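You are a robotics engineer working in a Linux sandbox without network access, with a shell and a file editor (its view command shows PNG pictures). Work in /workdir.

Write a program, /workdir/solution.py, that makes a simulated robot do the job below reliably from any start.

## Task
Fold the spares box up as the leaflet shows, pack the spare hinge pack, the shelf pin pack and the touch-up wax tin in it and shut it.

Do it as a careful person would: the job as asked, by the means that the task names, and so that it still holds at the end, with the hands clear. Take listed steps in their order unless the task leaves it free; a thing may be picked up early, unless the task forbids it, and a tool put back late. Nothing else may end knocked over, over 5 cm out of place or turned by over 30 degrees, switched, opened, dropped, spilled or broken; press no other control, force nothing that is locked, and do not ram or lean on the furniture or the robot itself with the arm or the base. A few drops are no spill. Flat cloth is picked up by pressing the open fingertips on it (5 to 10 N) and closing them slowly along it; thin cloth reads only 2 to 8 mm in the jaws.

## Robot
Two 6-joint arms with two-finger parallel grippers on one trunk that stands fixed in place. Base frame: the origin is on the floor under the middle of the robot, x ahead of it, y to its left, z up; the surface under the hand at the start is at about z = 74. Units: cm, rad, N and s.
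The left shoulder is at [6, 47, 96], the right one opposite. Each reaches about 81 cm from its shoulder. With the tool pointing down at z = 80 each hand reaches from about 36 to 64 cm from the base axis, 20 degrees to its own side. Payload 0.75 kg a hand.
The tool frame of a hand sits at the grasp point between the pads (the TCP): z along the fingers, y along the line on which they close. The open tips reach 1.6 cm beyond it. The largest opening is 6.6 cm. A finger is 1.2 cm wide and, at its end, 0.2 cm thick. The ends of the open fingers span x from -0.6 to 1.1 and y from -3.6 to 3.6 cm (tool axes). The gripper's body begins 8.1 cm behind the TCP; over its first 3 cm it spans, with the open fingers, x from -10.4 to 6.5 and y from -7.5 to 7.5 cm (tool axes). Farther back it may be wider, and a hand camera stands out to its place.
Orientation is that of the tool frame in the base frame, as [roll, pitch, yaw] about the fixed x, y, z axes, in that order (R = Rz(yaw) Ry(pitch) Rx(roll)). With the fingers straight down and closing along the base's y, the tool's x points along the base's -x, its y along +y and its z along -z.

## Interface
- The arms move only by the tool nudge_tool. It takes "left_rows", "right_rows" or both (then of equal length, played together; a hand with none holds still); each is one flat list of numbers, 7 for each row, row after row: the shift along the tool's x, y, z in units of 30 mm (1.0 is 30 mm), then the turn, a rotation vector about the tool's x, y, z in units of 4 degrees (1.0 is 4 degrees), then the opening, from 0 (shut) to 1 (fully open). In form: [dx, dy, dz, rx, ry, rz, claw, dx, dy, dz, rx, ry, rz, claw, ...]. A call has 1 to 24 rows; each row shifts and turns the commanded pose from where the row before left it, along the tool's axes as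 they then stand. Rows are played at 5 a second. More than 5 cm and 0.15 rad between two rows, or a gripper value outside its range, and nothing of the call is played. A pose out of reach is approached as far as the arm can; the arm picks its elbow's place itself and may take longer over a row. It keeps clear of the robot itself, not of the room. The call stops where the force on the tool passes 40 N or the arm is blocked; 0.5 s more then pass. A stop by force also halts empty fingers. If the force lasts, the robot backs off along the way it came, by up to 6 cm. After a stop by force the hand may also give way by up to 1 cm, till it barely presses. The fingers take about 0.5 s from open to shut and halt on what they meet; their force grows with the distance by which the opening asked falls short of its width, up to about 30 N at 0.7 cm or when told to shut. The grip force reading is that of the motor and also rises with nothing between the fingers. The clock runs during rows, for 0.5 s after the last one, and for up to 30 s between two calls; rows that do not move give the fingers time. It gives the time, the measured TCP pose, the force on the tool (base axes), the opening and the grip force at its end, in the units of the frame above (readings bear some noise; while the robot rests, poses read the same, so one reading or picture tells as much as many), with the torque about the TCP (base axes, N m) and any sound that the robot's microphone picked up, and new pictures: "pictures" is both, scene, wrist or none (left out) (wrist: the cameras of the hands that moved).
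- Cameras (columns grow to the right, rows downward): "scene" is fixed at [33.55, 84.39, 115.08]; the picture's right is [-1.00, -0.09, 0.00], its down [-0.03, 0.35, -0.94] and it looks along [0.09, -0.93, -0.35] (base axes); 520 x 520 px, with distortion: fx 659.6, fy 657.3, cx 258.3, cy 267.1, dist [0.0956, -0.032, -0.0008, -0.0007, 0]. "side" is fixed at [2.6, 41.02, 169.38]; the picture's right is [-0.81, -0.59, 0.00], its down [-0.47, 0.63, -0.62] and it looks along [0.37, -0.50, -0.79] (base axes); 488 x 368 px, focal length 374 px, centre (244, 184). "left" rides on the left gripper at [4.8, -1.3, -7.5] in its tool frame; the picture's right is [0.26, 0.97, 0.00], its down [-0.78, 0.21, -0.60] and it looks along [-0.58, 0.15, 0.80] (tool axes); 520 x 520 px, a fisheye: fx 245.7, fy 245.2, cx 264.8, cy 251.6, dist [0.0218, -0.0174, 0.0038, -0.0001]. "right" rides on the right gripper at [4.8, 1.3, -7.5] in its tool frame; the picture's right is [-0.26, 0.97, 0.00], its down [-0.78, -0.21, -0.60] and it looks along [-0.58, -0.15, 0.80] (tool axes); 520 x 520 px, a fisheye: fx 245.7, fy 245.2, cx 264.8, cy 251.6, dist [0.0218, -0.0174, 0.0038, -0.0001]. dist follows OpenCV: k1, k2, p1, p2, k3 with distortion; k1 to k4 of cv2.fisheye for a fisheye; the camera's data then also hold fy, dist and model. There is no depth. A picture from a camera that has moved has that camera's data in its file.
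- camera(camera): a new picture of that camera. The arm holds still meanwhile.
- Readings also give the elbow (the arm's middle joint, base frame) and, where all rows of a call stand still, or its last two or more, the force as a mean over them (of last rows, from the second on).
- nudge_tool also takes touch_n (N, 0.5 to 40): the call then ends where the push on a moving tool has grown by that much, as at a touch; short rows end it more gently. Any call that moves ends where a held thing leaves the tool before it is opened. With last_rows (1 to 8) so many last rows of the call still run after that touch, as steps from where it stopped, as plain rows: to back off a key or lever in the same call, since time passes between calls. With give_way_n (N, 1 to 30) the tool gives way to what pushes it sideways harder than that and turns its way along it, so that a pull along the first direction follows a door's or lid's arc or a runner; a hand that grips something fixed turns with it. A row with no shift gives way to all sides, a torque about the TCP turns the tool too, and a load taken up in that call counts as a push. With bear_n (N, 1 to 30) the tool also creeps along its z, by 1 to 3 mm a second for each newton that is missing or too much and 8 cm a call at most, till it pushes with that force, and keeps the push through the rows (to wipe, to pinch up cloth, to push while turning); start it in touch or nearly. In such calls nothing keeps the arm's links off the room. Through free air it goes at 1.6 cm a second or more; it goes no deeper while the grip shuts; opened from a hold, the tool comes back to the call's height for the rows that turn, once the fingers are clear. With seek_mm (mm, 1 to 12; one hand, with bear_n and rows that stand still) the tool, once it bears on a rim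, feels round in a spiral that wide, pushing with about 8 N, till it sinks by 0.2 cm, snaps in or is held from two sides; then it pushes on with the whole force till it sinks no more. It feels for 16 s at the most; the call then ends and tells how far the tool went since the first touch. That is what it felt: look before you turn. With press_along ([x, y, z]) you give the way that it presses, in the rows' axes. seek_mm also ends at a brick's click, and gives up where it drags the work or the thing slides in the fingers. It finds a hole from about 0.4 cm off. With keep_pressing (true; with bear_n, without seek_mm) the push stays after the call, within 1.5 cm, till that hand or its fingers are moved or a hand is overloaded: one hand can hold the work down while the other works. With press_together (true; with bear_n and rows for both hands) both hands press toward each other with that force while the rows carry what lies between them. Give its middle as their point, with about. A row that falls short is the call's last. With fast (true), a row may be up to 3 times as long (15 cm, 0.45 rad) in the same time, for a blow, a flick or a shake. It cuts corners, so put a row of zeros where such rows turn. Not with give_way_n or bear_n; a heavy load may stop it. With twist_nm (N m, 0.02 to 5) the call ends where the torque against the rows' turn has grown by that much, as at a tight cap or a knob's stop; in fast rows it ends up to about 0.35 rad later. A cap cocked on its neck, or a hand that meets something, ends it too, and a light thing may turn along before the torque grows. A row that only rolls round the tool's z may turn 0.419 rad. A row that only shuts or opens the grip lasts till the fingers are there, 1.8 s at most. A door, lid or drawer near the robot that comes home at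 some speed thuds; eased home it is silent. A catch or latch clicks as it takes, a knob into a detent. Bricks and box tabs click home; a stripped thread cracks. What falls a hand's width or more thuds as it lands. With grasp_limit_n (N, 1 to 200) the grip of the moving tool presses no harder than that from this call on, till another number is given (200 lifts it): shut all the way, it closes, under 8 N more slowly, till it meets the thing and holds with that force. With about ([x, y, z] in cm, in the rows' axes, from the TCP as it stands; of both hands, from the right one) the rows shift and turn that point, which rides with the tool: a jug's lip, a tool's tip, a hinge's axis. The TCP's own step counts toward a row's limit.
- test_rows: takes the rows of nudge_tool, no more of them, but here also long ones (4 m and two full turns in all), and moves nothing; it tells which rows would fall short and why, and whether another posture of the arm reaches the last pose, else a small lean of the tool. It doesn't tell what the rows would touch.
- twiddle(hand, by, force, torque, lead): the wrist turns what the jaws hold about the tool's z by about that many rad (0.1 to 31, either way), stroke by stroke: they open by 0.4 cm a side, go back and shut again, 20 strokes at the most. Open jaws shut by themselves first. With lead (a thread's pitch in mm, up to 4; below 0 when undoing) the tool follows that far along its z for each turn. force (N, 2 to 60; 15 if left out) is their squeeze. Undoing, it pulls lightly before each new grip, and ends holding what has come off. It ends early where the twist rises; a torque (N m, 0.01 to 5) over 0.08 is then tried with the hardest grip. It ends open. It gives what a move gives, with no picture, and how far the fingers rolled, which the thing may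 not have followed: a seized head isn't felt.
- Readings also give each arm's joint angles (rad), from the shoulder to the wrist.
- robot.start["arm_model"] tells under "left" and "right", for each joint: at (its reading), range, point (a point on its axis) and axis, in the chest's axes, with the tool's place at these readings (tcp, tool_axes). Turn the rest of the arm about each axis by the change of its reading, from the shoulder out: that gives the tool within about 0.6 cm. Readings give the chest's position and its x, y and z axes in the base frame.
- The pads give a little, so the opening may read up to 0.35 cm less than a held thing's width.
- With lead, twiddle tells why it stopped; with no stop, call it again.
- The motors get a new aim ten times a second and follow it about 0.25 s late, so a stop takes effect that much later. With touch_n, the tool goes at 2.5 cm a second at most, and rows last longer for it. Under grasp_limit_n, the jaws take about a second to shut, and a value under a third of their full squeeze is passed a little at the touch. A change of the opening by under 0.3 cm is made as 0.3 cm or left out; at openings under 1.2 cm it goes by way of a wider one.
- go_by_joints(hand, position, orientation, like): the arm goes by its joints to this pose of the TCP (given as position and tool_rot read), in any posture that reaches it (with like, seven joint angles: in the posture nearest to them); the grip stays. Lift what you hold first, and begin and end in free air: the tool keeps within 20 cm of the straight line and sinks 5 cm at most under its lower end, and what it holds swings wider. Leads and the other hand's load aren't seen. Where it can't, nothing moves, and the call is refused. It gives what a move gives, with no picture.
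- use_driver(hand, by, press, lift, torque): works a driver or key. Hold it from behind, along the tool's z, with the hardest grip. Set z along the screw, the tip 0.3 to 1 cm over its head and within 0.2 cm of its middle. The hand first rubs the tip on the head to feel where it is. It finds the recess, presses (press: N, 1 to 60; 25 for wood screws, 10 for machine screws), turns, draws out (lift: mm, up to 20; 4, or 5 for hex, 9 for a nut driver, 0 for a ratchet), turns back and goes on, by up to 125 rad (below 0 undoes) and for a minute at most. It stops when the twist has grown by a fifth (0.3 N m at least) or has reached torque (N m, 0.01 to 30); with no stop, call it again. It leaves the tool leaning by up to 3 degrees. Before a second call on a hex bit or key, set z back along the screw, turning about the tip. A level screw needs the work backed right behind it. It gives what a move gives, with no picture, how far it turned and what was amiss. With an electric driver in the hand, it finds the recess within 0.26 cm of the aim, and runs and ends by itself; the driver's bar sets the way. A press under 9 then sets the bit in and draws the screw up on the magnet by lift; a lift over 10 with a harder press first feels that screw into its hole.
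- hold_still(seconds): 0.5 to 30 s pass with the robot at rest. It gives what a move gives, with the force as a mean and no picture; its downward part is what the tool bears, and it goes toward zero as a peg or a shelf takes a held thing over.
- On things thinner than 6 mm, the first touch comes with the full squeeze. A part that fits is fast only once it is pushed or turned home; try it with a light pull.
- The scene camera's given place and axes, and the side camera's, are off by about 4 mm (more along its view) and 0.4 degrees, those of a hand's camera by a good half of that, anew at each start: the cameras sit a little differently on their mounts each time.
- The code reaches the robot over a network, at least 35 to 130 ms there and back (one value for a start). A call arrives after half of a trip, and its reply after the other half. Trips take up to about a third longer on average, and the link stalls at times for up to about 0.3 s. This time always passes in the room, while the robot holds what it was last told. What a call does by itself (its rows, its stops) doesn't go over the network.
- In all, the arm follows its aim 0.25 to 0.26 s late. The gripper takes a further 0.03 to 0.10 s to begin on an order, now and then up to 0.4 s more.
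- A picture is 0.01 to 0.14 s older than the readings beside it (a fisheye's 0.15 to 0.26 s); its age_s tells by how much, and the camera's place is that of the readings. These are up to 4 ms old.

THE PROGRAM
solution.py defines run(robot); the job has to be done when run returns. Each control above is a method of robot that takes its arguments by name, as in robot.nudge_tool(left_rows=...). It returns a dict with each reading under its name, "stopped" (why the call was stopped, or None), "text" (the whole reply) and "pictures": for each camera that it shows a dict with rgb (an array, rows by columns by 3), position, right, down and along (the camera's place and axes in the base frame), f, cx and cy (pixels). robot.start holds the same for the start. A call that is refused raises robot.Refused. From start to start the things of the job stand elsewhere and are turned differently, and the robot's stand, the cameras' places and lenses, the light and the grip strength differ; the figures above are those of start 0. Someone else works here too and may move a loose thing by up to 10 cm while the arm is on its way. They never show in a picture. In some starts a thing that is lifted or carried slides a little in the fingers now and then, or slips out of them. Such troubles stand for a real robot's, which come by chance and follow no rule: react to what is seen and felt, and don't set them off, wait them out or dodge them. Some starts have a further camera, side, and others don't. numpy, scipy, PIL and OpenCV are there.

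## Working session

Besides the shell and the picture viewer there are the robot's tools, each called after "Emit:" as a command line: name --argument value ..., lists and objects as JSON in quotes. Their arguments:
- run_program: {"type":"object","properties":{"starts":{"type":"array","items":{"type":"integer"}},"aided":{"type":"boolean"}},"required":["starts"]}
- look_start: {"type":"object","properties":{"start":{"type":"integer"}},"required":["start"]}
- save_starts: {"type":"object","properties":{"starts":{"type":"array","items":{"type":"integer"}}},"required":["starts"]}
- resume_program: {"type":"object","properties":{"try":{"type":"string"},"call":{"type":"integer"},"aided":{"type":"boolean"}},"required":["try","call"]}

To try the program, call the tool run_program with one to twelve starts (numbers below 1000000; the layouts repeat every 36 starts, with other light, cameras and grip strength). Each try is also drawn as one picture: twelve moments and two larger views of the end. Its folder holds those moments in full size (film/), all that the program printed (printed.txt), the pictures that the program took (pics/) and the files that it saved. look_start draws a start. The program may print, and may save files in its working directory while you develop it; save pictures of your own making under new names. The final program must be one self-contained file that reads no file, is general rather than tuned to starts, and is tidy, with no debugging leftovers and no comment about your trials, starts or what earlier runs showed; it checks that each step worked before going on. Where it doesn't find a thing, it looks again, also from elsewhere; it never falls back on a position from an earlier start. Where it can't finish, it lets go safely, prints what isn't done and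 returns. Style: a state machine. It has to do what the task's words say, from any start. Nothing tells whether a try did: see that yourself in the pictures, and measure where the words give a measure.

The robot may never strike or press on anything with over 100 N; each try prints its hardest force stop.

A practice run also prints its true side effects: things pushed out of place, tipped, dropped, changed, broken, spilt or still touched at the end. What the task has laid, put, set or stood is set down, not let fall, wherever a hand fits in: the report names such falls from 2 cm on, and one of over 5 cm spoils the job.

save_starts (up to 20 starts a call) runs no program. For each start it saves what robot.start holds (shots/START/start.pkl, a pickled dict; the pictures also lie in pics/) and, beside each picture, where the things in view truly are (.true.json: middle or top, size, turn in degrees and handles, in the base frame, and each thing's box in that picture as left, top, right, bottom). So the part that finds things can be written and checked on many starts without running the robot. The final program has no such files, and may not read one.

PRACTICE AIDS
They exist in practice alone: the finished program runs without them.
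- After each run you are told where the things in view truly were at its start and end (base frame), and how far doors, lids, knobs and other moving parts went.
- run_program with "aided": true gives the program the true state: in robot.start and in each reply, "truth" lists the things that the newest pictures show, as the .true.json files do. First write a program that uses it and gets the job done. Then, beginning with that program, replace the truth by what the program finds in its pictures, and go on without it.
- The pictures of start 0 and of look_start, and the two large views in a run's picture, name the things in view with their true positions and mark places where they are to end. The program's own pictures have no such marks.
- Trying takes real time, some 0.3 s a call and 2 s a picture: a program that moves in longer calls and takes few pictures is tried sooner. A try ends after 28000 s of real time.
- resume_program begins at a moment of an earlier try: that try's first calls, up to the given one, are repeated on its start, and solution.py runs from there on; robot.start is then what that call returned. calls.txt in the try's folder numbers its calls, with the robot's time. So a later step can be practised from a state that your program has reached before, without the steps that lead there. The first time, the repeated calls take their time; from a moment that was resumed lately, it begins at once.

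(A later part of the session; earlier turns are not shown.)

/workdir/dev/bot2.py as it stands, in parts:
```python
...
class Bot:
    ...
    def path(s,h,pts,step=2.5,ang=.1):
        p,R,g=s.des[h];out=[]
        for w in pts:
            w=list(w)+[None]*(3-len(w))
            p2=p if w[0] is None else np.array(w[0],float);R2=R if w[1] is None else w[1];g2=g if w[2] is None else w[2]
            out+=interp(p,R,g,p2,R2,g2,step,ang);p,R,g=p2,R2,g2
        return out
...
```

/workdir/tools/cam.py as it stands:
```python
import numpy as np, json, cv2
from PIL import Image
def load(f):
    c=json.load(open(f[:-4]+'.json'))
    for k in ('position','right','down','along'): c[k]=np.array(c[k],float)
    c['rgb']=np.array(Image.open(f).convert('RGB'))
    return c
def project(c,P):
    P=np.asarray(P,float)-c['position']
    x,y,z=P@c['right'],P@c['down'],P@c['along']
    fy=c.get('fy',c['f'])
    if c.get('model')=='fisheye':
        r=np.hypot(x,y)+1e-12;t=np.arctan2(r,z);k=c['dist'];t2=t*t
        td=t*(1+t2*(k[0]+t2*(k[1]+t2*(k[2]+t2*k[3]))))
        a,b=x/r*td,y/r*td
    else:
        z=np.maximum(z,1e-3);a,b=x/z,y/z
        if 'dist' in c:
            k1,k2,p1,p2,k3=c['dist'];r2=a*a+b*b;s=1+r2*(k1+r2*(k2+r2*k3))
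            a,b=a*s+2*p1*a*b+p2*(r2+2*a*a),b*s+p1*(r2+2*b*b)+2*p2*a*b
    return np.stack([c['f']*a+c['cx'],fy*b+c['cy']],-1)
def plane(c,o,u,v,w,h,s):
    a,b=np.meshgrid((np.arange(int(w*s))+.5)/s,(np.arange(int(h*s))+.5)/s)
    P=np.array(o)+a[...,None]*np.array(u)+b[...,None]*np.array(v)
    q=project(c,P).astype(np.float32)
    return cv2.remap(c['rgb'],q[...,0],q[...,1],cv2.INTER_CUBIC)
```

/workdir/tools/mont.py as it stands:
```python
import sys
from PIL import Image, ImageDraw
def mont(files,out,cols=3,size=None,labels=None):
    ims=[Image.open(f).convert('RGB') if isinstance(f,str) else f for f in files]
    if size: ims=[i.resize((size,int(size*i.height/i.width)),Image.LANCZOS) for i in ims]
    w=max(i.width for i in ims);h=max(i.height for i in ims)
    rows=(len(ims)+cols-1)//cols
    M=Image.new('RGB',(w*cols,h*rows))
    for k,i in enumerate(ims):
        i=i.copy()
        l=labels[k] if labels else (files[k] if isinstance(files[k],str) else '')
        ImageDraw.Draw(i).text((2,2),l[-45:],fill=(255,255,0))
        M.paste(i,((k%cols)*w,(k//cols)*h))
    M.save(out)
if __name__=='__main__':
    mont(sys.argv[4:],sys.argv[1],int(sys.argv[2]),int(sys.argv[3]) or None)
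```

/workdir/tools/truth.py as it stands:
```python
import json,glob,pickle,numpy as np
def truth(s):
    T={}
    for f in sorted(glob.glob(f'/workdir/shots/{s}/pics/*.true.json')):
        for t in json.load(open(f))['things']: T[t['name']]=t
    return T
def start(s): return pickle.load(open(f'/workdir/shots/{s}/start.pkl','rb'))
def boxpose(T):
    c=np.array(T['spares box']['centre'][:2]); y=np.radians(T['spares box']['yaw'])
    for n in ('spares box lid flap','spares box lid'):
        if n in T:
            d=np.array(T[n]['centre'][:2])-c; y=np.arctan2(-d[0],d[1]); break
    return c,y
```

```bash
cd /workdir; cat dev/base.py dev/job1.py
```

```text
"dev hooks: loads src/*.py into one namespace, adds truth, logging and resume"
import sys,glob,pickle,copy,os
sys.path[:0]=['/workdir/tools','/workdir/dev']
for _f in sorted(glob.glob('/workdir/src/[a-z]_*.py')): exec(compile(open(_f).read(),_f,'exec'))
np.set_printoptions(precision=2,suppress=True,linewidth=200)
SHORT={'left side':'ls','right side':'rs','left front ear':'lfe','right front ear':'rfe','left back ear':'lbe','right back ear':'rbe','front wall':'fw','wall top':'top','inner wall':'in','back wall':'bw','lid':'lid','lid flap':'flap','left lid wing':'lw','right lid wing':'rw'}
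class Spy:
    "stands in for the robot: logs every call with the state after it"
    def __init__(s,robot):
        s.robot=robot;s.start=robot.start;s.Refused=robot.Refused;s.log=[];s.T={};s.job=None;s.note(robot.start);s.time=robot.start['time_s']
    def note(s,r):
        s.fresh=set()
        for t in r.get('truth') or []: n=t['name'].replace('spares box ','');s.T[n]=t;s.fresh.add(n)
    def snap(s):
        if s.log and s.job is not None and 'state' not in s.log[-1]:
            j=s.job;rb=j.rig.robot;j.rig.robot=None;hd=j.rig.heard;j.rig.heard=''
            s.log[-1]['state']=pickle.dumps(j.__dict__);j.rig.robot=rb;j.rig.heard=hd;s.log[-1]['T']=dict(s.T)
    def __getattr__(s,name):
        f=getattr(s.robot,name)
        def call(**kw):
            s.snap();r=f(**kw);s.note(r);s.time=r.get('time_s',s.time)
            s.log.append(dict(kind=name,time=s.time,r={k:v for k,v in r.items() if k not in('pictures','truth')}));return r
        return call
    def save(s): s.snap();pickle.dump(s.log,open('log.pkl','wb'))
    def angles(s): return ' '.join(f"{v}={s.T[n]['now']:.0f}{'' if n in s.fresh else '?'}" for n,v in SHORT.items() if n in s.T and abs(s.T[n]['now'])>1.5)
    def say(s,*a):
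        t=s.T['spares box'];print(f'#{len(s.log)}',*a,s.angles(),'|',t['centre'][0],t['centre'][1],int(t['yaw']),t['tilt'] or '')
def resume(spy,cls,run):
    L=pickle.load(open(glob.glob(f'/workdir/runs/{run}*/log.pkl')[0],'rb'))
    t=spy.start['time_s'];d=np.array([abs(e['time']-t) for e in L]);i=int(np.flatnonzero(d<=d.min()+1e-6)[-1])
    j=cls.__new__(cls);j.__dict__.update(pickle.loads(L[i]['state']));j.rig.robot=spy;spy.log=L[:i+1];T=spy.T;spy.T=dict(L[i]['T']);spy.T.update(T)
    if d.min()>.05:print('RESUME MISMATCH',t,L[i]['time'])
    return j
from base import *
import vis0
CARD=.28
class Box:
    def __init__(s): s.origin=np.array([37,-4,74.]);s.yaw=0.;s.flip=1;s.angle={}
    @property
    def R(s): return spin(Z,s.yaw)*[1,s.flip,1]
    def at(s,u,v,z=0): return s.origin+s.R@[u,v,z]
    def way(s,u,v,z=0): return s.R@[u,v,z]
class Crease:
    "a hinge line on the table, seen end-on"
    def __init__(s,box,uv,out,camera,length):
        s.origin=box.at(*uv);s.out=box.way(*out);s.camera=box.way(*camera);s.length=length
    def dir(s,a): return s.out*cos(a)+Z*sin(a)
    def at(s,x,z): return s.origin+s.out*x+Z*z
    def mid(s,p,roll,w): return Pose(p,axes(-s.dir(roll+90),s.camera),w)
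    def inner(s,p,roll,w,ask=None): return s.mid(p+s.dir(roll)*w/2,roll,w if ask is None else ask)
    def outer(s,p,roll,w): return s.mid(p-s.dir(roll)*w/2,roll,w)
class Job:
    def __init__(s,robot):
        s.rig=Rig(robot);s.box=Box();s.front=s.rig.arms['right'];s.back=s.rig.arms['left']
    @property
    def spy(s): return s.rig.robot
    def truth(s):
        T=s.spy.T;b=s.box;c=np.array(T['spares box']['centre'][:2]);b.origin=np.r_[c,74];y=T['spares box']['yaw'];ys=[]
        for n,sg in(('front wall',-1),('back wall',1),('lid',1),('inner wall',-1),('lid flap',1)):
            if n in s.spy.fresh:
                d=sg*(np.array(T[n]['centre'][:2])-c)
                if d@[-sin(y),cos(y)]>6: ys.append((np.degrees(np.arctan2(-d[0],d[1])),d@d))
        b.yaw=np.average([a for a,w in ys]+[y],weights=[w for a,w in ys]+[100])
        for n in SHORT:
            if n in T:b.angle[n]=T[n]['now']
    def look(s,arm,note=''):
        r=s.spy.camera(camera=arm.name);s.truth();s.spy.say(note);return r['pictures'][arm.name]
    def hand(s,u,v,z,camera,lean=0,w=OPEN):
        "fingers down, leaning away from the camera's side by lean"
        c=unit(s.box.way(*camera));return Pose(s.box.at(u,v,z),axes(-Z*cos(lean)-c*sin(lean),c),w)
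    def joints(s,arm,pose):
        r=s.spy.go_by_joints(hand=arm.name,position=[float(x) for x in pose.p-TIP*pose.R[:,2]],orientation=[float(x) for x in Rotation.from_matrix(pose.R).as_euler('xyz')])
        s.rig.take(r);arm.command=pose;arm.aim=arm.pose._replace(w=pose.w)
    def park(s,arm):
        sg=np.sign(arm.shoulder[1]);s.rig.swing(arm,Pose(np.array([33,sg*26,92.]),axes(-Z,np.array([-.5,sg*.87,0])),OPEN))
    def calibrate(s):
        from bot2 import ori
        s.truth()
        for a in(s.front,s.back): s.joints(a,Pose(np.array([30,np.sign(a.shoulder[1])*40,98.]),axes(-Z,-X),OPEN))
        for a in(s.front,s.back):
            sg=np.sign(a.shoulder[1]);A=[];B=[];W=np.array([1,1,1,20,20,20])
            for p,R in (([34,sg*14,84],ori(-sg*60,10,0)),([42,sg*6,82],ori(-sg*70,30,sg*50)),([30,sg*6,82],ori(-sg*60,10,-sg*40)),([36,-sg*2,81],ori(-sg*90,35,0))):
                s.rig.swing(a,Pose(np.array(p,float),R,OPEN),rest=4);cam=s.spy.camera(camera=a.name)['pictures'][a.name];x,n,m=vis0.fit(cam,s.box.at(0,0,.28),s.box.R)
                p=a.reported.p;e=np.r_[cam['position']+x[:3]+turn(x[3:])@(p-cam['position'])-p,x[3:]]
                t,_,P,H=a.forward(a.angles)
                if n>.6*m:A.append(np.r_[np.cross(H,t-P).T,H.T]*W[:,None]);B.append(e*W)
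            A=np.vstack(A);B=np.hstack(B);a.offset=np.linalg.lstsq(A,B)[0];print(a.name,a.offset*1000,(B-A@a.offset).std(),len(B)//6)
            a.aim=a.pose._replace(w=OPEN);s.park(a)
    def pinch(s,arm,c,rest,top):
        rig=s.rig;edge=c.length*cos(rest)+CARD/2*sin(rest);w=min(OPEN,edge+1.3)
        rig.go(arm,c.outer(c.at(edge+.8,arm.aim.p[2]-74),-6,w),c.outer(c.at(edge+.8,1),-6,w),step=1.5,rest=0)
        rig.play({arm:glide(arm.aim,[c.outer(c.at(edge+.8,.05),-6,w)],.4)+glide(c.outer(c.at(edge+.8,.05),-6,w),[c.outer(c.at(edge-.2,0),-6,w)],.2)})
        pivot=c.at(edge-.2-w,.15);arm.load=-20*Z
        rig.play({arm:[c.inner(pivot,-3,w)]*4+[c.inner(pivot,a,w-.3*min(k,2),w-.35*k) for k,a in((1,-2.2),(1,-2.2),(2,-1.4),(2,-1.4),(3,-.6),(3,.5),(4,2))]},rest=0,grasp_limit_n=11)
        w=arm.width;pivot=arm.aim.p-c.dir(2)*w/2;print('pinch',w,arm.squeeze,end=' ')
        rig.play({arm:[c.inner(pivot,a,w,0) for a in span(2,top,4)]},rest=0);print(arm.width,arm.squeeze,s.spy.angles())
        rig.play({arm:[c.inner(pivot,a,w,0) for a in span(top,max(top-33,8),6)]},rest=0)
        arm.load=0*Z;rig.play({arm:[arm.aim]*2+[arm.aim._replace(w=min(OPEN,w+.7))]*2+[arm.aim._replace(p=arm.aim.p+Z*k*.5,w=OPEN) for k in(1,2,3)]},rest=0)
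        rig.go(arm,c.mid(c.at(1.5,8),0,OPEN),step=1.5,rest=3)
    def overfold(s,arm,c,rest,top):
        rig=s.rig;edge=c.length*cos(rest)+CARD/2*sin(rest);w=min(OPEN,edge+1.6)
        rig.go(arm,c.inner(c.at(-.8,7),0,w),c.inner(c.at(-.8,1),0,w),step=1.5,rest=0)
        rig.go(arm,c.inner(c.at(-.8,.2),0,w),step=.4,rest=0);arm.load=-12*Z
        rig.play({arm:[arm.aim]*3+[c.inner(c.at(-.2-.6*x/w,.2),0,x) for x in span(w,0,.35)]},rest=2,grasp_limit_n=30);print('shut',arm.width,arm.squeeze,s.spy.angles())
        hinge=arm.aim.p
        rig.play({arm:[c.mid(hinge,a,0) for a in span(0,top-90,4)]},rest=2);print('over',arm.width,arm.squeeze,s.spy.angles())
        rig.play({arm:[c.mid(hinge,a,0) for a in span(top-90,0,6)]},rest=0)
        arm.load=0*Z;rig.play({arm:[arm.aim]*2+[arm.aim._replace(p=hinge+Z*.4,w=x) for x in(.5,1.5,2.5,2.5)]},rest=0)
        rig.go(arm,c.mid(c.at(0,8),0,4),step=1.5,rest=3)
    def flange(s,arm,name,args,top=127):
        c=Crease(s.box,*args);s.rig.swing(arm,c.mid(c.at(1.5,8),0,OPEN),rest=3)
        for k in range(8):
            s.look(arm);c=Crease(s.box,*args);a=s.box.angle[name]
            if a>48:break
            s.pinch(arm,c,a,35 if a<3 else 55)
        s.overfold(arm,c,a,top);s.look(arm)
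    def drag(s,arm,x,y,yaw=0,v=-2):
        rig=s.rig;cam=(0,-1 if arm is s.front else 1)
        rig.swing(arm,s.hand(0,v,8,cam),rest=2);s.look(arm)
        rig.go(arm,s.hand(0,v,1,cam),rest=0);rig.go(arm,s.hand(0,v,.2,cam),step=.4,rest=0);rig.bear(arm,-15*Z)
        s.box.origin=np.array([x,y,74.]);s.box.yaw=yaw
        rig.go(arm,s.hand(0,v,.2,cam),step=.6,angle=2);rig.bear(arm,0*Z);rig.go(arm,s.hand(0,v,8,cam),step=1,rest=2);s.look(arm,'dragged')
```

View /workdir/start0/pics/000_scene.png

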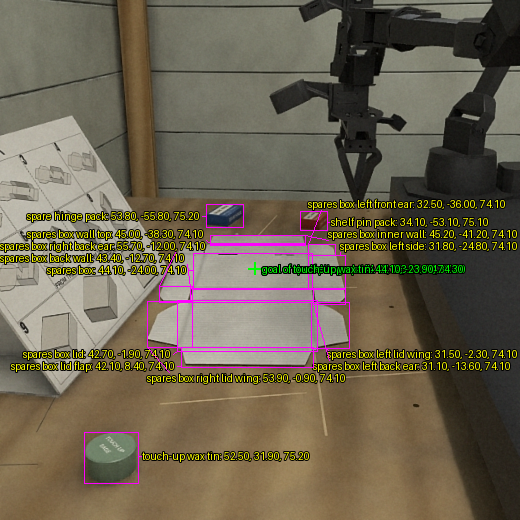

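```bash
cd /workdir; ls v | head -50; cat tools/lg.py; cat dev/vis0.py; python3 -c "
import json
d=json.load(open('shots/32/pics/000_scene.true.json')) if __import__('os').path.exists('shots/32/pics/000_scene.true.json') else None
print(json.dumps(d)[:6000])"; ls shots/32 shots/32/pics
```

```text
D.pkl
a.png
b.png
fit.pkl
flat.npy
m.png
import sys;sys.path[:0]=['/workdir/dev']
from job1 import *
def lg(run,h,i0=0,i1=999):
    L=pickle.load(open(glob.glob(f'/workdir/runs/{run}*/log.pkl')[0],'rb'))
    for i,e in enumerate(L):
        if not i0<=i+1<=i1 or e['kind']=='camera':continue
        s=pickle.loads(e['state']);a=s['rig'].arms[h];r=e['r'];t=e['T']['spares box'];o=np.r_[t['centre'][:2],74];Rb=spin(Z,t['yaw'])
        p=a.pose
        print(i+1,r['time_s'],'aim',Rb.T@(a.aim.p-o),'err',Rb.T@(p.p-a.aim.p),np.round(np.degrees(np.linalg.norm(turn_of(p.R@a.aim.R.T))),1),p.w,a.squeeze,r[h+'_force'],' '.join(f"{v}={e['T'][n]['now']:.0f}" for n,v in SHORT.items() if n in e['T'] and abs(e['T'][n]['now'])>1.5),r['text'].split('time_s')[0][:200].replace('\n',' '))
if __name__=='__main__': lg(sys.argv[1],sys.argv[2],int(sys.argv[3]),int(sys.argv[4]))
import numpy as np, cv2
from kin import *
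import sys; sys.path.insert(0,'/workdir/tools')
from cam import project,load
from scipy.ndimage import map_coordinates
HALF=[(0,-19.6),(3.55,-19.6),(3.75,-19.9),(6.9,-19.9),(7.1,-19.6),(9.2,-19.6),(9.25,-14.0),(9.65,-14.0),(9.65,-8.4),(9.95,-8.4),(9.95,-14.3),(13.85,-14.3),(14.8,-12.3),(14.8,-8.32),(14.98,-8.32),
(14.98,8.32),(14.8,8.32),(14.8,12.3),(13.85,14.3),(9.95,14.3),(9.95,8.4),(9.65,8.4),(9.65,14),(9.2,14.0),(9.2,14.6),(10,14.75),(11,15.4),(12,16.5),(13,18.2),(13.7,19.7),(13.7,27.75),(9.2,29.7),(9.2,30.3),(8.65,30.3),(7.5,34.7),(0,34.7)]
SLOT=[(3.5,-8.23),(3.5,-7.78),(7.15,-7.78),(7.15,-8.23),(3.5,-8.23)]
def samples(step=.5):
    P=[];N=[]
    for poly in(HALF,SLOT):
        for a,b in zip(poly[:-1],poly[1:]):
            a=np.array(a,float);b=np.array(b,float);L=np.linalg.norm(b-a)
            if L<.39:continue
            n=max(1,int(L/step));d=(b-a)/L
            for i in range(n):
                p=a+(b-a)*(i+.5)/n
                for s in(1,-1): P.append([p[0]*s,p[1],0]);N.append([d[1]*s,-d[0],0])
    return np.array(P),np.array(N)
def moved(c,x):
    R=rotv(x[3:6]);d=dict(c);d['position']=c['position']+x[:3]
    for k in('right','down','along'):d[k]=R@c[k]
    return d
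def fit(c,o,Rb,x=None,ranges=(30,30,20,20,12,8,5,3,3)):
    P,N=samples();P=P@Rb.T+o;N=N@Rb.T
    rgb=c['rgb'].astype(np.float32);I=cv2.GaussianBlur(np.log(rgb[...,2]+8),(0,0),.8)
    mx=cv2.GaussianBlur(rgb.max(2),(0,0),1)
    dark=cv2.dilate(cv2.morphologyEx((mx<55).astype(np.uint8),cv2.MORPH_OPEN,np.ones((7,7))),np.ones((7,7)))
    x=np.zeros(6) if x is None else x.copy()
    for rg in ranges:
        d=moved(c,x);q=project(d,P);T=np.cross(N,Rb[:,2]);t=project(d,P+.05*T)-q;n=np.c_[t[:,1],-t[:,0]];n/=np.linalg.norm(n,axis=1)[:,None]
        n*=np.sign(((project(d,P+.05*N)-q)*n).sum(1))[:,None]
        s=np.arange(-rg-1,rg+1.01,.5);Q=q[:,None]+s[None,:,None]*n[:,None]
        v=map_coordinates(I,[Q[...,1],Q[...,0]],order=1,mode='nearest');v=np.exp(v);g=(v[:,:-4]-v[:,4:])/v[:,:-4]
        bad=map_coordinates(dark,[Q[...,1],Q[...,0]],order=0,cval=1)[:,2:-2]>0
        g=(v[:,:-4]-v[:,4:])/np.maximum(v[:,:-4].max(1)[:,None],60);g[bad]=0;ss=s[2:-2]
        k=(g*np.exp(-(ss/rg)**2*.7)).argmax(1);i=np.arange(len(k));k=np.clip(k,1,len(ss)-2)
        a,b,e=g[i,k-1],g[i,k],g[i,k+1];off=ss[k]+.5*np.clip(.5*(a-e)/np.minimum(a-2*b+e,-1e-6),-1,1)
        ok=(b>.12)&~bad[:,len(ss)//2]
        Jm=np.stack([((project(moved(c,x+np.eye(6)[j]*1e-4),P)-q)*n).sum(1)/1e-4 for j in range(6)],1)
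        W0=np.diag(1/np.array([1,1,1,.06,.06,.06])**2);dx=np.zeros(6)
        for it in range(8):
            r=off-Jm@dx;sg=max(.6,rg/(3+it));w=ok/(1+(r/sg)**2)**2/sg**2*.2
            dx=np.linalg.solve(Jm.T@(w[:,None]*Jm)+W0,Jm.T@(w*off)-W0@x)
        x+=dx
    return x,int((ok&(abs(r)<1)).sum()),int((~bad[:,len(ss)//2]).sum())
{"time_s": 0.0, "things": [{"name": "spares box", "centre": [34.8, -5.7, 74.1], "size": [19.3, 17.3, 0.3], "yaw": -2.0, "tilt": 0, "foot_top_z": [74.0, 74.3], "box": [202, 284, 348, 360]}, {"name": "spare hinge pack", "centre": [48.5, -26.9, 75.2], "size": [9.5, 5.0, 2.4], "yaw": 116.0, "tilt": 0, "foot_top_z": [74.0, 76.4], "box": [380, 338, 459, 394]}, {"name": "spares box inside", "top": [34.8, -5.6, 74.3], "size": [16.6, 13.6], "yaw": -2.0}, {"name": "shelf pin pack", "centre": [37.5, -36.5, 75.1], "size": [6.0, 4.2, 2.2], "yaw": -5.0, "tilt": 0, "foot_top_z": [74.0, 76.2], "box": [366, 408, 429, 456]}, {"name": "touch-up wax tin", "centre": [33.1, 34.0, 75.2], "size": [4.8, 4.8, 2.4], "yaw": -14.0, "tilt": 0, "foot_top_z": [74.0, 76.4], "box": [180, 219, 202, 237]}, {"name": "spares box inner wall", "centre": [34.1, -23.0, 74.1], "handles": [[34.0, -24.8, 74.1]], "moves": "turns", "axis": [-1.0, 0.04, 0.0], "pivot": [34.2, -20.4, 74.1], "now": -0.0, "shut_open": [90.0, 0.0], "box": [250, 354, 383, 408]}, {"name": "spares box wall top", "centre": [34.2, -20.0, 74.1], "moves": "turns", "axis": [-1.0, 0.04, 0.0], "pivot": [34.2, -19.7, 74.1], "now": -0.0, "shut_open": [90.0, 0.0], "box": [249, 351, 365, 383]}, {"name": "spares box front wall", "centre": [34.3, -17.1, 74.1], "moves": "turns", "axis": [-1.0, 0.04, 0.0], "pivot": [34.4, -14.4, 74.1], "now": -0.0, "shut_open": [90.0, 0.0], "box": [235, 333, 366, 382]}, {"name": "spares box right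 front ear", "centre": [46.6, -17.5, 74.1], "handles": [[46.1, -19.8, 74.1]], "moves": "turns", "axis": [-1.0, 0.04, 0.0], "pivot": [46.8, -14.6, 74.1], "now": -0.0, "shut_open": [90.0, 0.0], "box": [348, 326, 389, 353]}, {"name": "spares box back wall", "centre": [35.3, 5.6, 74.1], "moves": "turns", "axis": [1.0, -0.04, 0.0], "pivot": [35.2, 2.9, 74.1], "now": -0.0, "shut_open": [90.0, 0.0], "box": [195, 271, 301, 303]}, {"name": "spares box lid", "centre": [35.7, 16.4, 74.1], "moves": "turns", "axis": [1.0, -0.04, 0.0], "pivot": [35.4, 8.2, 74.1], "now": 0.0, "shut_open": [90.0, 0.0], "box": [176, 240, 288, 288]}, {"name": "spares box left back ear", "centre": [23.0, 6.0, 74.1], "handles": [[24.1, 8.3, 74.1]], "moves": "turns", "axis": [1.0, -0.04, 0.0], "pivot": [22.8, 3.1, 74.1], "now": 0.0, "shut_open": [90.0, 0.0], "box": [178, 288, 201, 308]}, {"name": "spares box right back ear", "centre": [47.6, 5.0, 74.1], "handles": [[47.2, 7.3, 74.1]], "moves": "turns", "axis": [1.0, -0.04, 0.0], "pivot": [47.5, 2.0, 74.1], "now": 0.0, "shut_open": [90.0, 0.0], "box": [291, 267, 327, 284]}, {"name": "spares box left lid wing", "centre": [24.5, 17.2, 74.1], "handles": [[22.9, 18.5, 74.1]], "moves": "turns", "axis": [0.04, 1.0, 0.0], "pivot": [26.5, 16.8, 74.1], "now": 0.0, "shut_open": [90.0, 0.0], "box": [176, 254, 197, 288]}, {"name": "spares box left front ear", "centre": [22.0, -16.5, 74.1], "handles": [[23.0, -18.8, 74.1]], "moves": "turns", "axis": [-1.0, 0.04, 0.0], "pivot": [22.1, -13.5, 74.1], "now": -0.0, "shut_open": [90.0, 0.0], "box": [213, 358, 246, 388]}, {"name": "spares box right lid wing", "centre": [47.0, 16.2, 74.1], "handles": [[48.7, 17.4, 74.1]], "moves": "turns", "axis": [-0.04, -1.0, 0.0], "pivot": [44.9, 16.0, 74.1], "now": 0.0, "shut_open": [90.0, 0.0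], "box": [259, 240, 296, 271]}]}
shots/32:
pics
start.pkl

shots/32/pics:
000_left.json
000_left.png
000_left.true.json
000_right.json
000_right.png
000_right.true.json
000_scene.json
000_scene.png
000_scene.true.json
000_side.json
000_side.png
000_side.true.json
```

```bash
cd /workdir; python3 -c "
import pickle,glob
L=pickle.load(open(glob.glob('runs/021*/log.pkl')[0],'rb'))
for i in (73,74,75): print(i+1,{k:v for k,v in L[i]['r'].items() if k in('stopped','time_s')},L[i]['r']['text'][:1500]); print('---')
print(L[74]['r'].keys())
"; cat tools/lay.py; ls runs | tail -3; ls runs/021*
```

```text
74 {'stopped': None, 'time_s': 140.4} time_s: 140.4
left_position: [33.01, 26.47, 94.08]
left_tool_rot: [-3.131, -0.016, 2.077]
left_force: [-0.2, -0.3, -0.8]
left_torque: [-0.03, -0.01, -0.01]
left_grip_width: 6.6
left_grip_force: 0.0
left_joint angles: [0.648, 0.026, 0.0, 1.948, 0.003, 1.187, -0.419]
left_elbow: [11.4, 42.9, 125.82]
right_position: [25.55, -4.95, 77.22]
right_tool_rot: [-3.023, -0.057, -1.531]
right_force: [0.0, 2.0, 4.0]
right_torque: [-0.25, 0.18, -0.07]
right_grip_width: 6.6
right_grip_force: 0.0
right_joint angles: [1.192, 0.663, 0.0, 1.593, -0.171, 0.899, -0.316]
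right_elbow: [14.62, -25.5, 115.99]
right hand out of reach, approached as far as the arm can: row 7 (row 7: the arm would meet the robot's body; short by 0.5 cm and 0.0 rad)
right joints allow a turn about the tool's z of: [3.316, -2.618]
chest position: [-0.0, 0.0, 96.01]
chest axes: [[1.0, 0.0, 0.0], [0.0, 1.0, 0.0], [0.0, 0.0, 1.0]]
---
75 {'stopped': None, 'time_s': 141.2} time_s: 141.2
left_position: [33.01, 26.47, 94.08]
left_tool_rot: [-3.131, -0.016, 2.077]
left_force: [0.7, -1.0, 0.6]
left_torque: [0.03, -0.01, 0.01]
left_grip_width: 6.6
left_grip_force: 0.1
left_joint angles: [0.648, 0.026, 0.0, 1.948, 0.003, 1.187, -0.419]
left_elbow: [11.4, 42.9, 125.82]
right_position: [25.55, -4.96, 77.19]
right_tool_rot: [-3.023, -0.058, -1.529]
right_force: [0.1, 1.4, 4.0]
right_torque: [-0.24, 0.15, -0.11]
right_grip_width: 6.6
right_grip_force: 0.1
right_joint angles: [1.192, 0.663, 0.0, 1.593, -0.171, 0.897, -0.316]
right_elbow: [14.62, -25.5, 115.99]
right hand out of reach, approached as far as the arm can: row 1 (row 1: the arm would meet the robot's body; short by 0.4 cm and 0.0 rad)
right joints allow a turn about the tool's z of: [3.316, -2.618]
chest position: [-0.0, 0.0, 96.01]
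chest axes: [[1.0, 0.0, 0.0], [0.0, 1.0, 0.0], [0.0, 0.0, 1.0]]
---
76 {'stopped': None, 'time_s': 142.0} time_s: 142.0
left_position: [33.01, 26.47, 94.08]
left_tool_rot: [-3.131, -0.016, 2.077]
left_force: [1.1, -1.1, -0.2]
left_torque: [-0.04, -0.03, 0.01]
left_grip_width: 6.6
left_grip_force: 0.0
left_joint angles: [0.648, 0.026, 0.0, 1.948, 0.003, 1.187, -0.419]
left_elbow: [11.4, 42.9, 125.82]
right_position: [25.54, -4.97, 77.18]
right_tool_rot: [-3.023, -0.059, -1.529]
right_force: [0.9, 1.2, 3.4]
right_torque: [-0.25, 0.16, -0.1]
right_grip_width: 6.6
right_grip_force: 0.1
right_joint angles: [1.192, 0.663, 0.0, 1.593, -0.171, 0.897, -0.316]
right_elbow: [14.62, -25.5, 115.99]
right hand out of reach, approached as far as the arm can: row 1 (row 1: the arm would meet the robot's body; short by 0.9 cm and 0.07 rad)
right joints allow a turn about the tool's z of: [3.316, -2.618]
chest position: [-0.0, 0.0, 96.01]
chest axes: [[1.0, 0.0, 0.0], [0.0, 1.0, 0.0], [0.0, 0.0, 1.0]]
---
dict_keys(['stopped', 'text', 'time_s', 'left_position', 'left_tool_rot', 'left_force', 'left_torque', 'left_grip_width', 'left_grip_force', 'left_joint angles', 'left_elbow', 'right_position', 'right_tool_rot', 'right_force', 'right_torque', 'right_grip_width', 'right_grip_force', 'right_joint angles', 'right_elbow', 'right hand out of reach, approached as far as the arm can', "right joints allow a turn about the tool's z of", 'chest position', 'chest axes'])
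import sys;sys.path[:0]=['/workdir/tools','/workdir/dev']
from truth import *
from cam import *
from mont import mont
from PIL import Image,ImageDraw
import vis0
ims=[];S=list(map(int,sys.argv[1:]))
for s in S:
    T=truth(s);c=load(f'/workdir/shots/{s}/pics/000_side.png') if 0 else None
    import glob
    c=load(sorted(glob.glob(f'/workdir/shots/{s}/pics/*side.png'))[0])
    k=2.4
    im=Image.fromarray(plane(c,[80,55,74],[0,-1,0],[-1,0,0],110,75,k));d=ImageDraw.Draw(im)
    px=lambda x,y:((55-y)*k,(80-x)*k)
    d.line([px(17,55),px(17,-55)],fill=(255,0,0))
    P=[(37+u,-3+v) for u,v in vis0.HALF]+[(37-u,-3+v) for u,v in vis0.HALF[::-1]]
    d.line([px(*p) for p in P],fill=(0,255,255))
    ims.append(im)
mont(ims,'/workdir/v/m.png',6,None,labels=[str(s) for s in S])
019_start32
020_start32
021_start32
calls.txt
film
film.png
log.pkl
pics
printed.txt
solution.py
```

```bash
cd /workdir; cat tools/truth.py tools/cam.py; python3 - <<'E'
import sys,glob
sys.path[:0]=['tools']
from truth import *
for s in range(36):
    T=truth(s);f=lambda n:(f"{T[n]['centre'][0]:5.1f},{T[n]['centre'][1]:5.1f},{T[n]['yaw']:4.0f}" if n in T else '   ?')
    print(s,'S' if glob.glob(f'shots/{s}/pics/*side.png') else '-',*[f(n)+' |' for n in('spares box','spare hinge pack','shelf pin pack','touch-up wax tin')])
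E
```

```text
import json,glob,pickle,numpy as np
def truth(s):
    T={}
    for f in sorted(glob.glob(f'/workdir/shots/{s}/pics/*.true.json')):
        for t in json.load(open(f))['things']: T[t['name']]=t
    return T
def start(s): return pickle.load(open(f'/workdir/shots/{s}/start.pkl','rb'))
def boxpose(T):
    c=np.array(T['spares box']['centre'][:2]); y=np.radians(T['spares box']['yaw'])
    for n in ('spares box lid flap','spares box lid'):
        if n in T:
            d=np.array(T[n]['centre'][:2])-c; y=np.arctan2(-d[0],d[1]); break
    return c,y
import numpy as np, json, cv2
from PIL import Image
def load(f):
    c=json.load(open(f[:-4]+'.json'))
    for k in ('position','right','down','along'): c[k]=np.array(c[k],float)
    c['rgb']=np.array(Image.open(f).convert('RGB'))
    return c
def project(c,P):
    P=np.asarray(P,float)-c['position']
    x,y,z=P@c['right'],P@c['down'],P@c['along']
    fy=c.get('fy',c['f'])
    if c.get('model')=='fisheye':
        r=np.hypot(x,y)+1e-12;t=np.arctan2(r,z);k=c['dist'];t2=t*t
        td=t*(1+t2*(k[0]+t2*(k[1]+t2*(k[2]+t2*k[3]))))
        a,b=x/r*td,y/r*td
    else:
        z=np.maximum(z,1e-3);a,b=x/z,y/z
        if 'dist' in c:
            k1,k2,p1,p2,k3=c['dist'];r2=a*a+b*b;s=1+r2*(k1+r2*(k2+r2*k3))
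            a,b=a*s+2*p1*a*b+p2*(r2+2*a*a),b*s+p1*(r2+2*b*b)+2*p2*a*b
    return np.stack([c['f']*a+c['cx'],fy*b+c['cy']],-1)
def plane(c,o,u,v,w,h,s):
    a,b=np.meshgrid((np.arange(int(w*s))+.5)/s,(np.arange(int(h*s))+.5)/s)
    P=np.array(o)+a[...,None]*np.array(u)+b[...,None]*np.array(v)
    q=project(c,P).astype(np.float32)
    return cv2.remap(c['rgb'],q[...,0],q[...,1],cv2.INTER_CUBIC)
0 S  44.1,-24.0,   4 |  53.8,-55.8,-104 |  34.1,-53.1,-107 |  52.5, 31.9, 135 |
1 S  33.0,  1.0,  14 |  36.8,-39.1,  -2 |  39.2,-27.0,  11 |  54.0, 29.0, 139 |
2 S  32.0, -4.3,  -6 |  53.2,-35.4,  42 |  33.8,-33.3, 161 |  40.3, 37.0, -53 |
3 S  50.4, -1.0,   5 |  38.2,-29.8, -70 |  32.3,-16.8,   3 |  31.9, 44.7,-160 |
4 S  34.7,-12.6,  13 |  55.5,-26.3,-150 |  36.3,-41.3,   8 |  41.0, 42.0,  34 |
5 S  47.3, -6.1,   7 |  57.7,-39.7, 174 |  34.4,-34.7,  51 |  41.1, 36.7,-119 |
6 S  40.1, -3.1,  17 |  52.4,-29.7,  24 |  44.9,-39.8, -51 |  44.0, 44.4, -38 |
7 S  34.6,-13.9, -22 |  56.7,-31.4, 109 |  42.3,-39.5, 160 |  48.3, 37.5,  95 |
8 S  46.5,  1.7,  -6 |  51.1,-41.1, 150 |  29.6,-24.0, 142 |  33.1, 43.2, 168 |
9 S  44.3, -9.2,   7 |  33.2,-31.2,  90 |  60.0,-34.9, -13 |  47.9, 37.9, -25 |
10 S  44.3,-11.0,  19 |  67.2,-35.3,-145 |  40.3,-42.5,  70 |  52.2, 31.3, -49 |
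11 S  38.6,-20.7,  32 |  33.2,-43.0, 150 |  38.9,-53.3,  82 |  29.4, 23.5,  34 |
12 S  36.3,-12.0,   1 |  52.5,-31.2,  58 |  34.6,-37.8, -33 |  53.1, 34.8, -87 |
13 S  43.3, -8.9,  15 |  54.2,-34.3,  38 |  30.1,-32.2, 115 |  41.2, 35.4, 143 |
14 S  29.4,-15.1, -12 |  31.3,-45.2, -39 |  44.6,-35.2, -19 |  27.9, 33.7,-158 |
15 S  41.2,-15.9,  25 |  54.2,-40.2, -63 |  30.0,-42.4,  71 |  48.4, 27.4,  35 |
16 S  37.0,-13.6, -10 |  35.1,-39.8, 116 |  52.8,-31.7, 153 |  32.9, 26.7, -63 |
17 S  41.3, -3.6,  -9 |  61.0,-34.5,  -5 |  45.0,-40.3, -68 |  36.6, 37.4,-105 |
18 S  36.7, -9.2,   9 |  49.9,-36.2,-118 |  30.2,-35.1, 154 |  39.2, 42.9,-127 |
19 S  40.7,-16.9,  -8 |  59.2,-48.0,-142 |  63.5,-34.4,-111 |  38.8, 38.4, -74 |
20 S  45.5, -1.0,-179 |  74.0,-42.7,  28 |  33.3,-40.6,  68 |  40.3, 36.6, -94 |
21 S  43.3,-15.3,   0 |  41.5,-50.3, -21 |  64.9,-24.6, -37 |  32.6, 30.1, -53 |
22 S  32.3,  0.8,   7 |  55.3,-32.1,  63 |  36.8,-28.2,  85 |  47.7, 35.8,  12 |
23 S  34.3,-10.2, -25 |  51.5,-36.9,-121 |  36.0,-37.3,  76 |  37.8, 32.5, 141 |
24 S  35.6, -7.6,  -4 |  59.3,-30.2,-140 |  38.6,-55.0,   3 |  46.1, 37.6, -54 |
25 S  39.7,-10.0,   2 |  57.3,-30.9,-109 |  33.1,-39.2,-139 |  39.7, 35.8, -72 |
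26 S  41.3, -7.9,  -6 |  65.9,-29.5, -57 |  45.3,-33.3, 172 |  31.9, 32.6, 162 |
27 S  40.8,  0.4,  -4 |  48.2,-32.6,-168 |  29.2,-29.3,-116 |  56.6, 37.1, -66 |
28 S  35.5, -9.3,  -4 |  50.3,-45.3, 134 |  30.2,-36.9,-112 |  58.2, 34.5,  99 |
29 S  37.7, -8.2,  24 |  42.0,-37.6, -15 |  36.9,-47.5, -21 |  57.3, 35.6,-146 |
30 S  28.9,-13.2,  13 |  55.8,-29.8, -98 |  34.2,-43.8,  70 |  33.7, 39.0, 102 |
31 S  40.2,-14.3,  22 |  41.9,-41.9, 178 |  28.8,-44.1,  62 |  45.2, 26.3, -97 |
32 S  34.8, -5.7,  -2 |  48.5,-26.9, 116 |  37.5,-36.5,  -5 |  33.1, 34.0, -14 |
33 S  39.3,-18.6, -22 |  48.6,-56.2,  52 |  33.6,-41.7, -19 |  37.3, 23.2,-111 |
34 S  39.0,  7.9,  25 |  36.0,-34.0,  92 |  45.8,-21.3,-100 |  48.7, 35.1, -59 |
35 S  37.0, -6.8, -10 |  43.9,-41.1, -14 |  34.0,-39.6, -86 |  58.3, 32.4, 144 |
```

```bash
cd /workdir; python3 tools/lay.py $(seq 0 35); python3 -c "
from PIL import Image; print(Image.open('v/m.png').size)"
```

```text
(1584, 1080)
```

View /workdir/v/m.png

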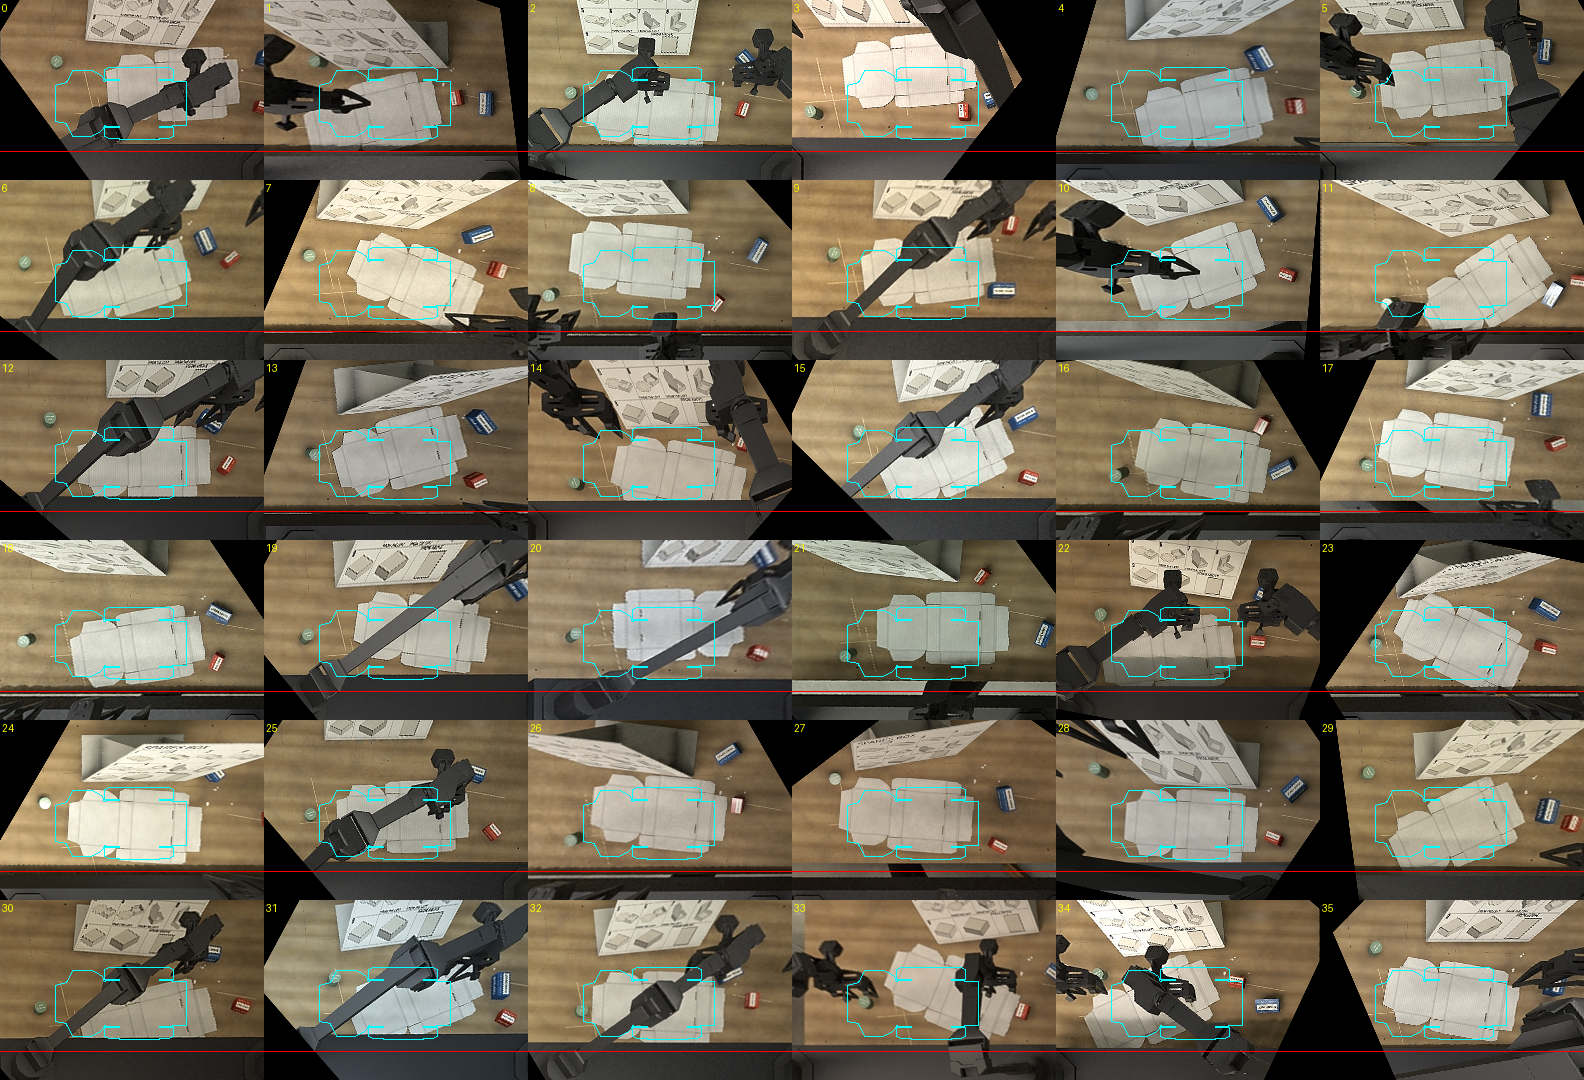

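```bash
cd /workdir; grep -v '^$' runs/021*/printed.txt | head -30; python3 tools/lg.py 021 right 22 62 | cut -c1-150
```

```text
right [  1.34  -6.83  18.36  32.59 -49.86  62.83] 0.06181404111408888 4
left [-10.35 -15.24  20.7    5.55 -34.93 -31.88] 0.05833401585351559 4
#22   | 34.8 -5.7 -2 
pinch 6.31 9.4 1.65 0.1 rs=5
#30  rs=5 | 34.3 -5.3 -4 
pinch 5.87 10.1 4.95 9.7 rs=59
#38  rs=24 | 33.5 -5.1 -5 
pinch 4.99 5.2 4.09 9.3 rs=87
#46  rs=43 | 33.0 -4.8 -6 
pinch 3.89 1.0 0.31 10.0 ls=3 rs=134
#54  rs=72 | 32.5 -4.7 -7 
shut 0.2 25.1 rs=89
over 0.22 24.8 rs=121
#62  rs=72 | 32.3 -4.5 -7 
#64  rs=72 | 32.3 -4.5 -7 
#71 dragged rs=71 | 38.0 -3.0 -2 
#73  rs=71 | 38.0 -3.0 -2 
pinch 6.6 0.1 1.39 0.0 rs=71
#81  rs=71 | 38.0 -3.0 -2 
pinch 6.53 0.1 0.11 0.0 rs=71
#89  rs=71? | 38.0 -3.0 -2 
pinch 6.49 0.1 0.88 0.0 rs=71?
#97  rs=71? | 38.0 -3.0 -2 
pinch 6.56 0.0 2.02 0.0 rs=71?
#105  rs=71? | 38.0 -3.0 -2 
pinch 6.49 0.0 1.94 0.2 rs=71?
#113  rs=71? | 38.0 -3.0 -2 
pinch 6.47 0.0 1.43 0.1 rs=71?
#121  rs=71 | 38.0 -3.0 -2 
pinch 6.45 0.1 1.85 0.0 rs=71?
23 42.9 aim [12.47 -4.09  1.34] err [ 0.16 -0.02 -0.01] 0.3 6.6 0.0 [1.7, 1.5, 2.6]  
24 45.5 aim [11.47 -4.08  0.34] err [ 0.54 -0.31 -0.02] 0.6 6.6 0.1 [16.8, 12.7, -5.1]  
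25 48.2 aim [11.31 -3.78  0.25] err [ 0.51 -0.42  0.07] 0.8 6.31 9.4 [13.7, 10.3, 6.8] rs=6 
26 51.4 aim [10.75 -3.78  1.95] err [-0.69 -0.52 -0.94] 1.3 1.65 0.1 [1.4, 1.5, 0.6] rs=5 
27 53.0 aim [10.42 -4.2   0.58] err [-0.52 -0.2  -0.39] 1.4 0.0 19.6 [-11.5, -10.6, 17.4] rs=5 
28 55.0 aim [11.78 -4.05  2.08] err [ 0.09  0.15 -0.22] 0.1 6.6 0.0 [6.4, 4.9, -7.5] rs=5 
29 57.0 aim [11.78 -4.05  8.  ] err [ 0.18  0.06 -0.28] 0.3 6.6 0.1 [1.6, 1.3, -7.1] rs=5 
31 59.0 aim [12.5  -3.97  1.34] err [ 0.09 -0.07  0.05] 0.2 6.6 0.0 [1.4, 0.9, 3.2] rs=5 
32 61.6 aim [11.5  -3.97  0.34] err [ 0.43 -0.13 -0.07] 0.5 6.6 0.0 [17.2, 13.0, -4.6] rs=5 
33 64.4 aim [11.38 -3.96  0.25] err [ 0.58 -0.39  0.13] 0.7 5.87 10.1 [12.6, 8.1, 8.0] rs=10 
34 68.3 aim [10.61 -3.85  2.56] err [ 0.32 -0.62 -0.35] 1.1 4.95 9.7 [-0.4, -0.6, 18.0] rs=59 
35 70.1 aim [11.64 -3.83  1.25] err [ 0.54 -0.51  0.04] 0.6 4.84 10.0 [-5.7, -8.5, 19.2] rs=25 
36 72.1 aim [11.85 -3.91  2.75] err [ 0.2   0.16 -0.18] 0.5 6.53 0.2 [0.7, 1.3, -7.3] rs=24 
37 74.1 aim [12.04 -3.9   8.  ] err [ 0.14 -0.01  0.02] 0.2 6.53 0.2 [-11.1, -10.7, 0.6] rs=24 
39 76.1 aim [12.25 -4.07  1.32] err [-0.04 -0.21 -0.38] 0.4 6.23 0.0 [-4.3, -3.2, 3.1] rs=24 
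40 78.7 aim [11.25 -4.06  0.32] err [ 0.61 -0.24 -0.1 ] 0.9 6.27 0.9 [16.3, 10.7, -3.3] rs=24 
41 81.5 aim [11.21 -3.95  0.25] err [ 0.49 -0.27  0.13] 0.6 4.99 5.2 [11.4, 8.6, 7.3] rs=32 
42 85.4 aim [10.35 -3.94  2.2 ] err [ 0.24 -0.5  -0.21] 0.7 4.09 9.3 [0.2, 1.1, 19.0] rs=87 
43 87.2 aim [11.24 -4.03  1.1 ] err [ 0.47 -0.23  0.26] 1.0 3.76 9.3 [-6.6, -10.6, 22.2] rs=56 
44 89.2 aim [11.35 -4.12  2.6 ] err [0.14 0.33 0.05] 0.4 6.6 0.0 [9.4, 11.2, -5.9] rs=43 
45 91.2 aim [11.73 -4.11  8.  ] err [ 0.06  0.08 -0.09] 0.4 6.6 0.0 [-12.4, -10.5, 0.4] rs=43 
47 93.3 aim [11.82 -3.95  1.28] err [-0.03 -0.01 -0.2 ] 0.3 5.39 0.0 [1.7, 1.5, 3.5] rs=43 
48 95.8 aim [10.82 -3.95  0.28] err [ 0.26 -0.06 -0.11] 0.3 5.41 0.5 [15.1, 12.2, -3.3] rs=43 
49 98.6 aim [10.51 -3.95  0.23] err [-0.13 -0.1   0.05] 0.5 3.89 1.0 [7.7, 7.6, 8.8] rs=59 
50 102.5 aim [ 9.86 -3.87  1.76] err [-0.49 -0.14 -0.54] 2.2 0.31 10.0 [-2.6, -3.4, 26.3] ls=3 rs=134 
51 104.3 aim [10.16 -3.88  0.89] err [-0.55 -0.08 -0.51] 1.3 0.26 10.0 [-10.8, -9.6, 15.8] rs=110 
52 106.3 aim [10.94 -3.81  2.39] err [ 0.26  0.34 -0.07] 0.2 6.6 0.0 [6.4, 7.9, -7.8] rs=72 
53 108.2 aim [11.74 -3.79  8.  ] err [ 0.19 -0.04 -0.04] 0.3 6.6 0.0 [-10.0, -10.8, 0.7] rs=72 
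55 110.1 aim [10.58 -3.92  1.  ] err [-0.09 -0.08  0.  ] 0.4 3.41 0.2 [2.1, 2.0, 3.4] rs=72 
56 111.1 aim [10.58 -3.92  0.2 ] err [-0.1   0.01  0.07] 0.3 3.41 0.9 [-9.0, -10.9, 9.5] rs=72 
57 114.7 aim [ 9.5  -4.13  0.2 ] err [ 0.3   0.05 -0.02] 0.2 0.2 25.1 [8.4, 8.0, 1.0] rs=89 
58 117.7 aim [ 9.5  -4.13  0.2 ] err [-0.06 -0.11  0.  ] 0.6 0.22 24.8 [-0.7, -0.2, 18.4] rs=121 
59 119.7 aim [ 9.49 -4.03  0.2 ] err [0.2  0.01 0.11] 0.4 0.2 24.9 [-7.2, -8.3, 12.9] rs=90 
60 121.5 aim [ 9.7 -4.1  0.6] err [ 0.18  0.14 -0.06] 0.2 2.53 0.0 [3.9, 3.4, -7.3] rs=72 
61 123.7 aim [ 9.9 -4.1  8. ] err [-0.08  0.13 -0.19] 0.3 4.03 0.1 [2.0, 1.1, -6.5] rs=72 
```

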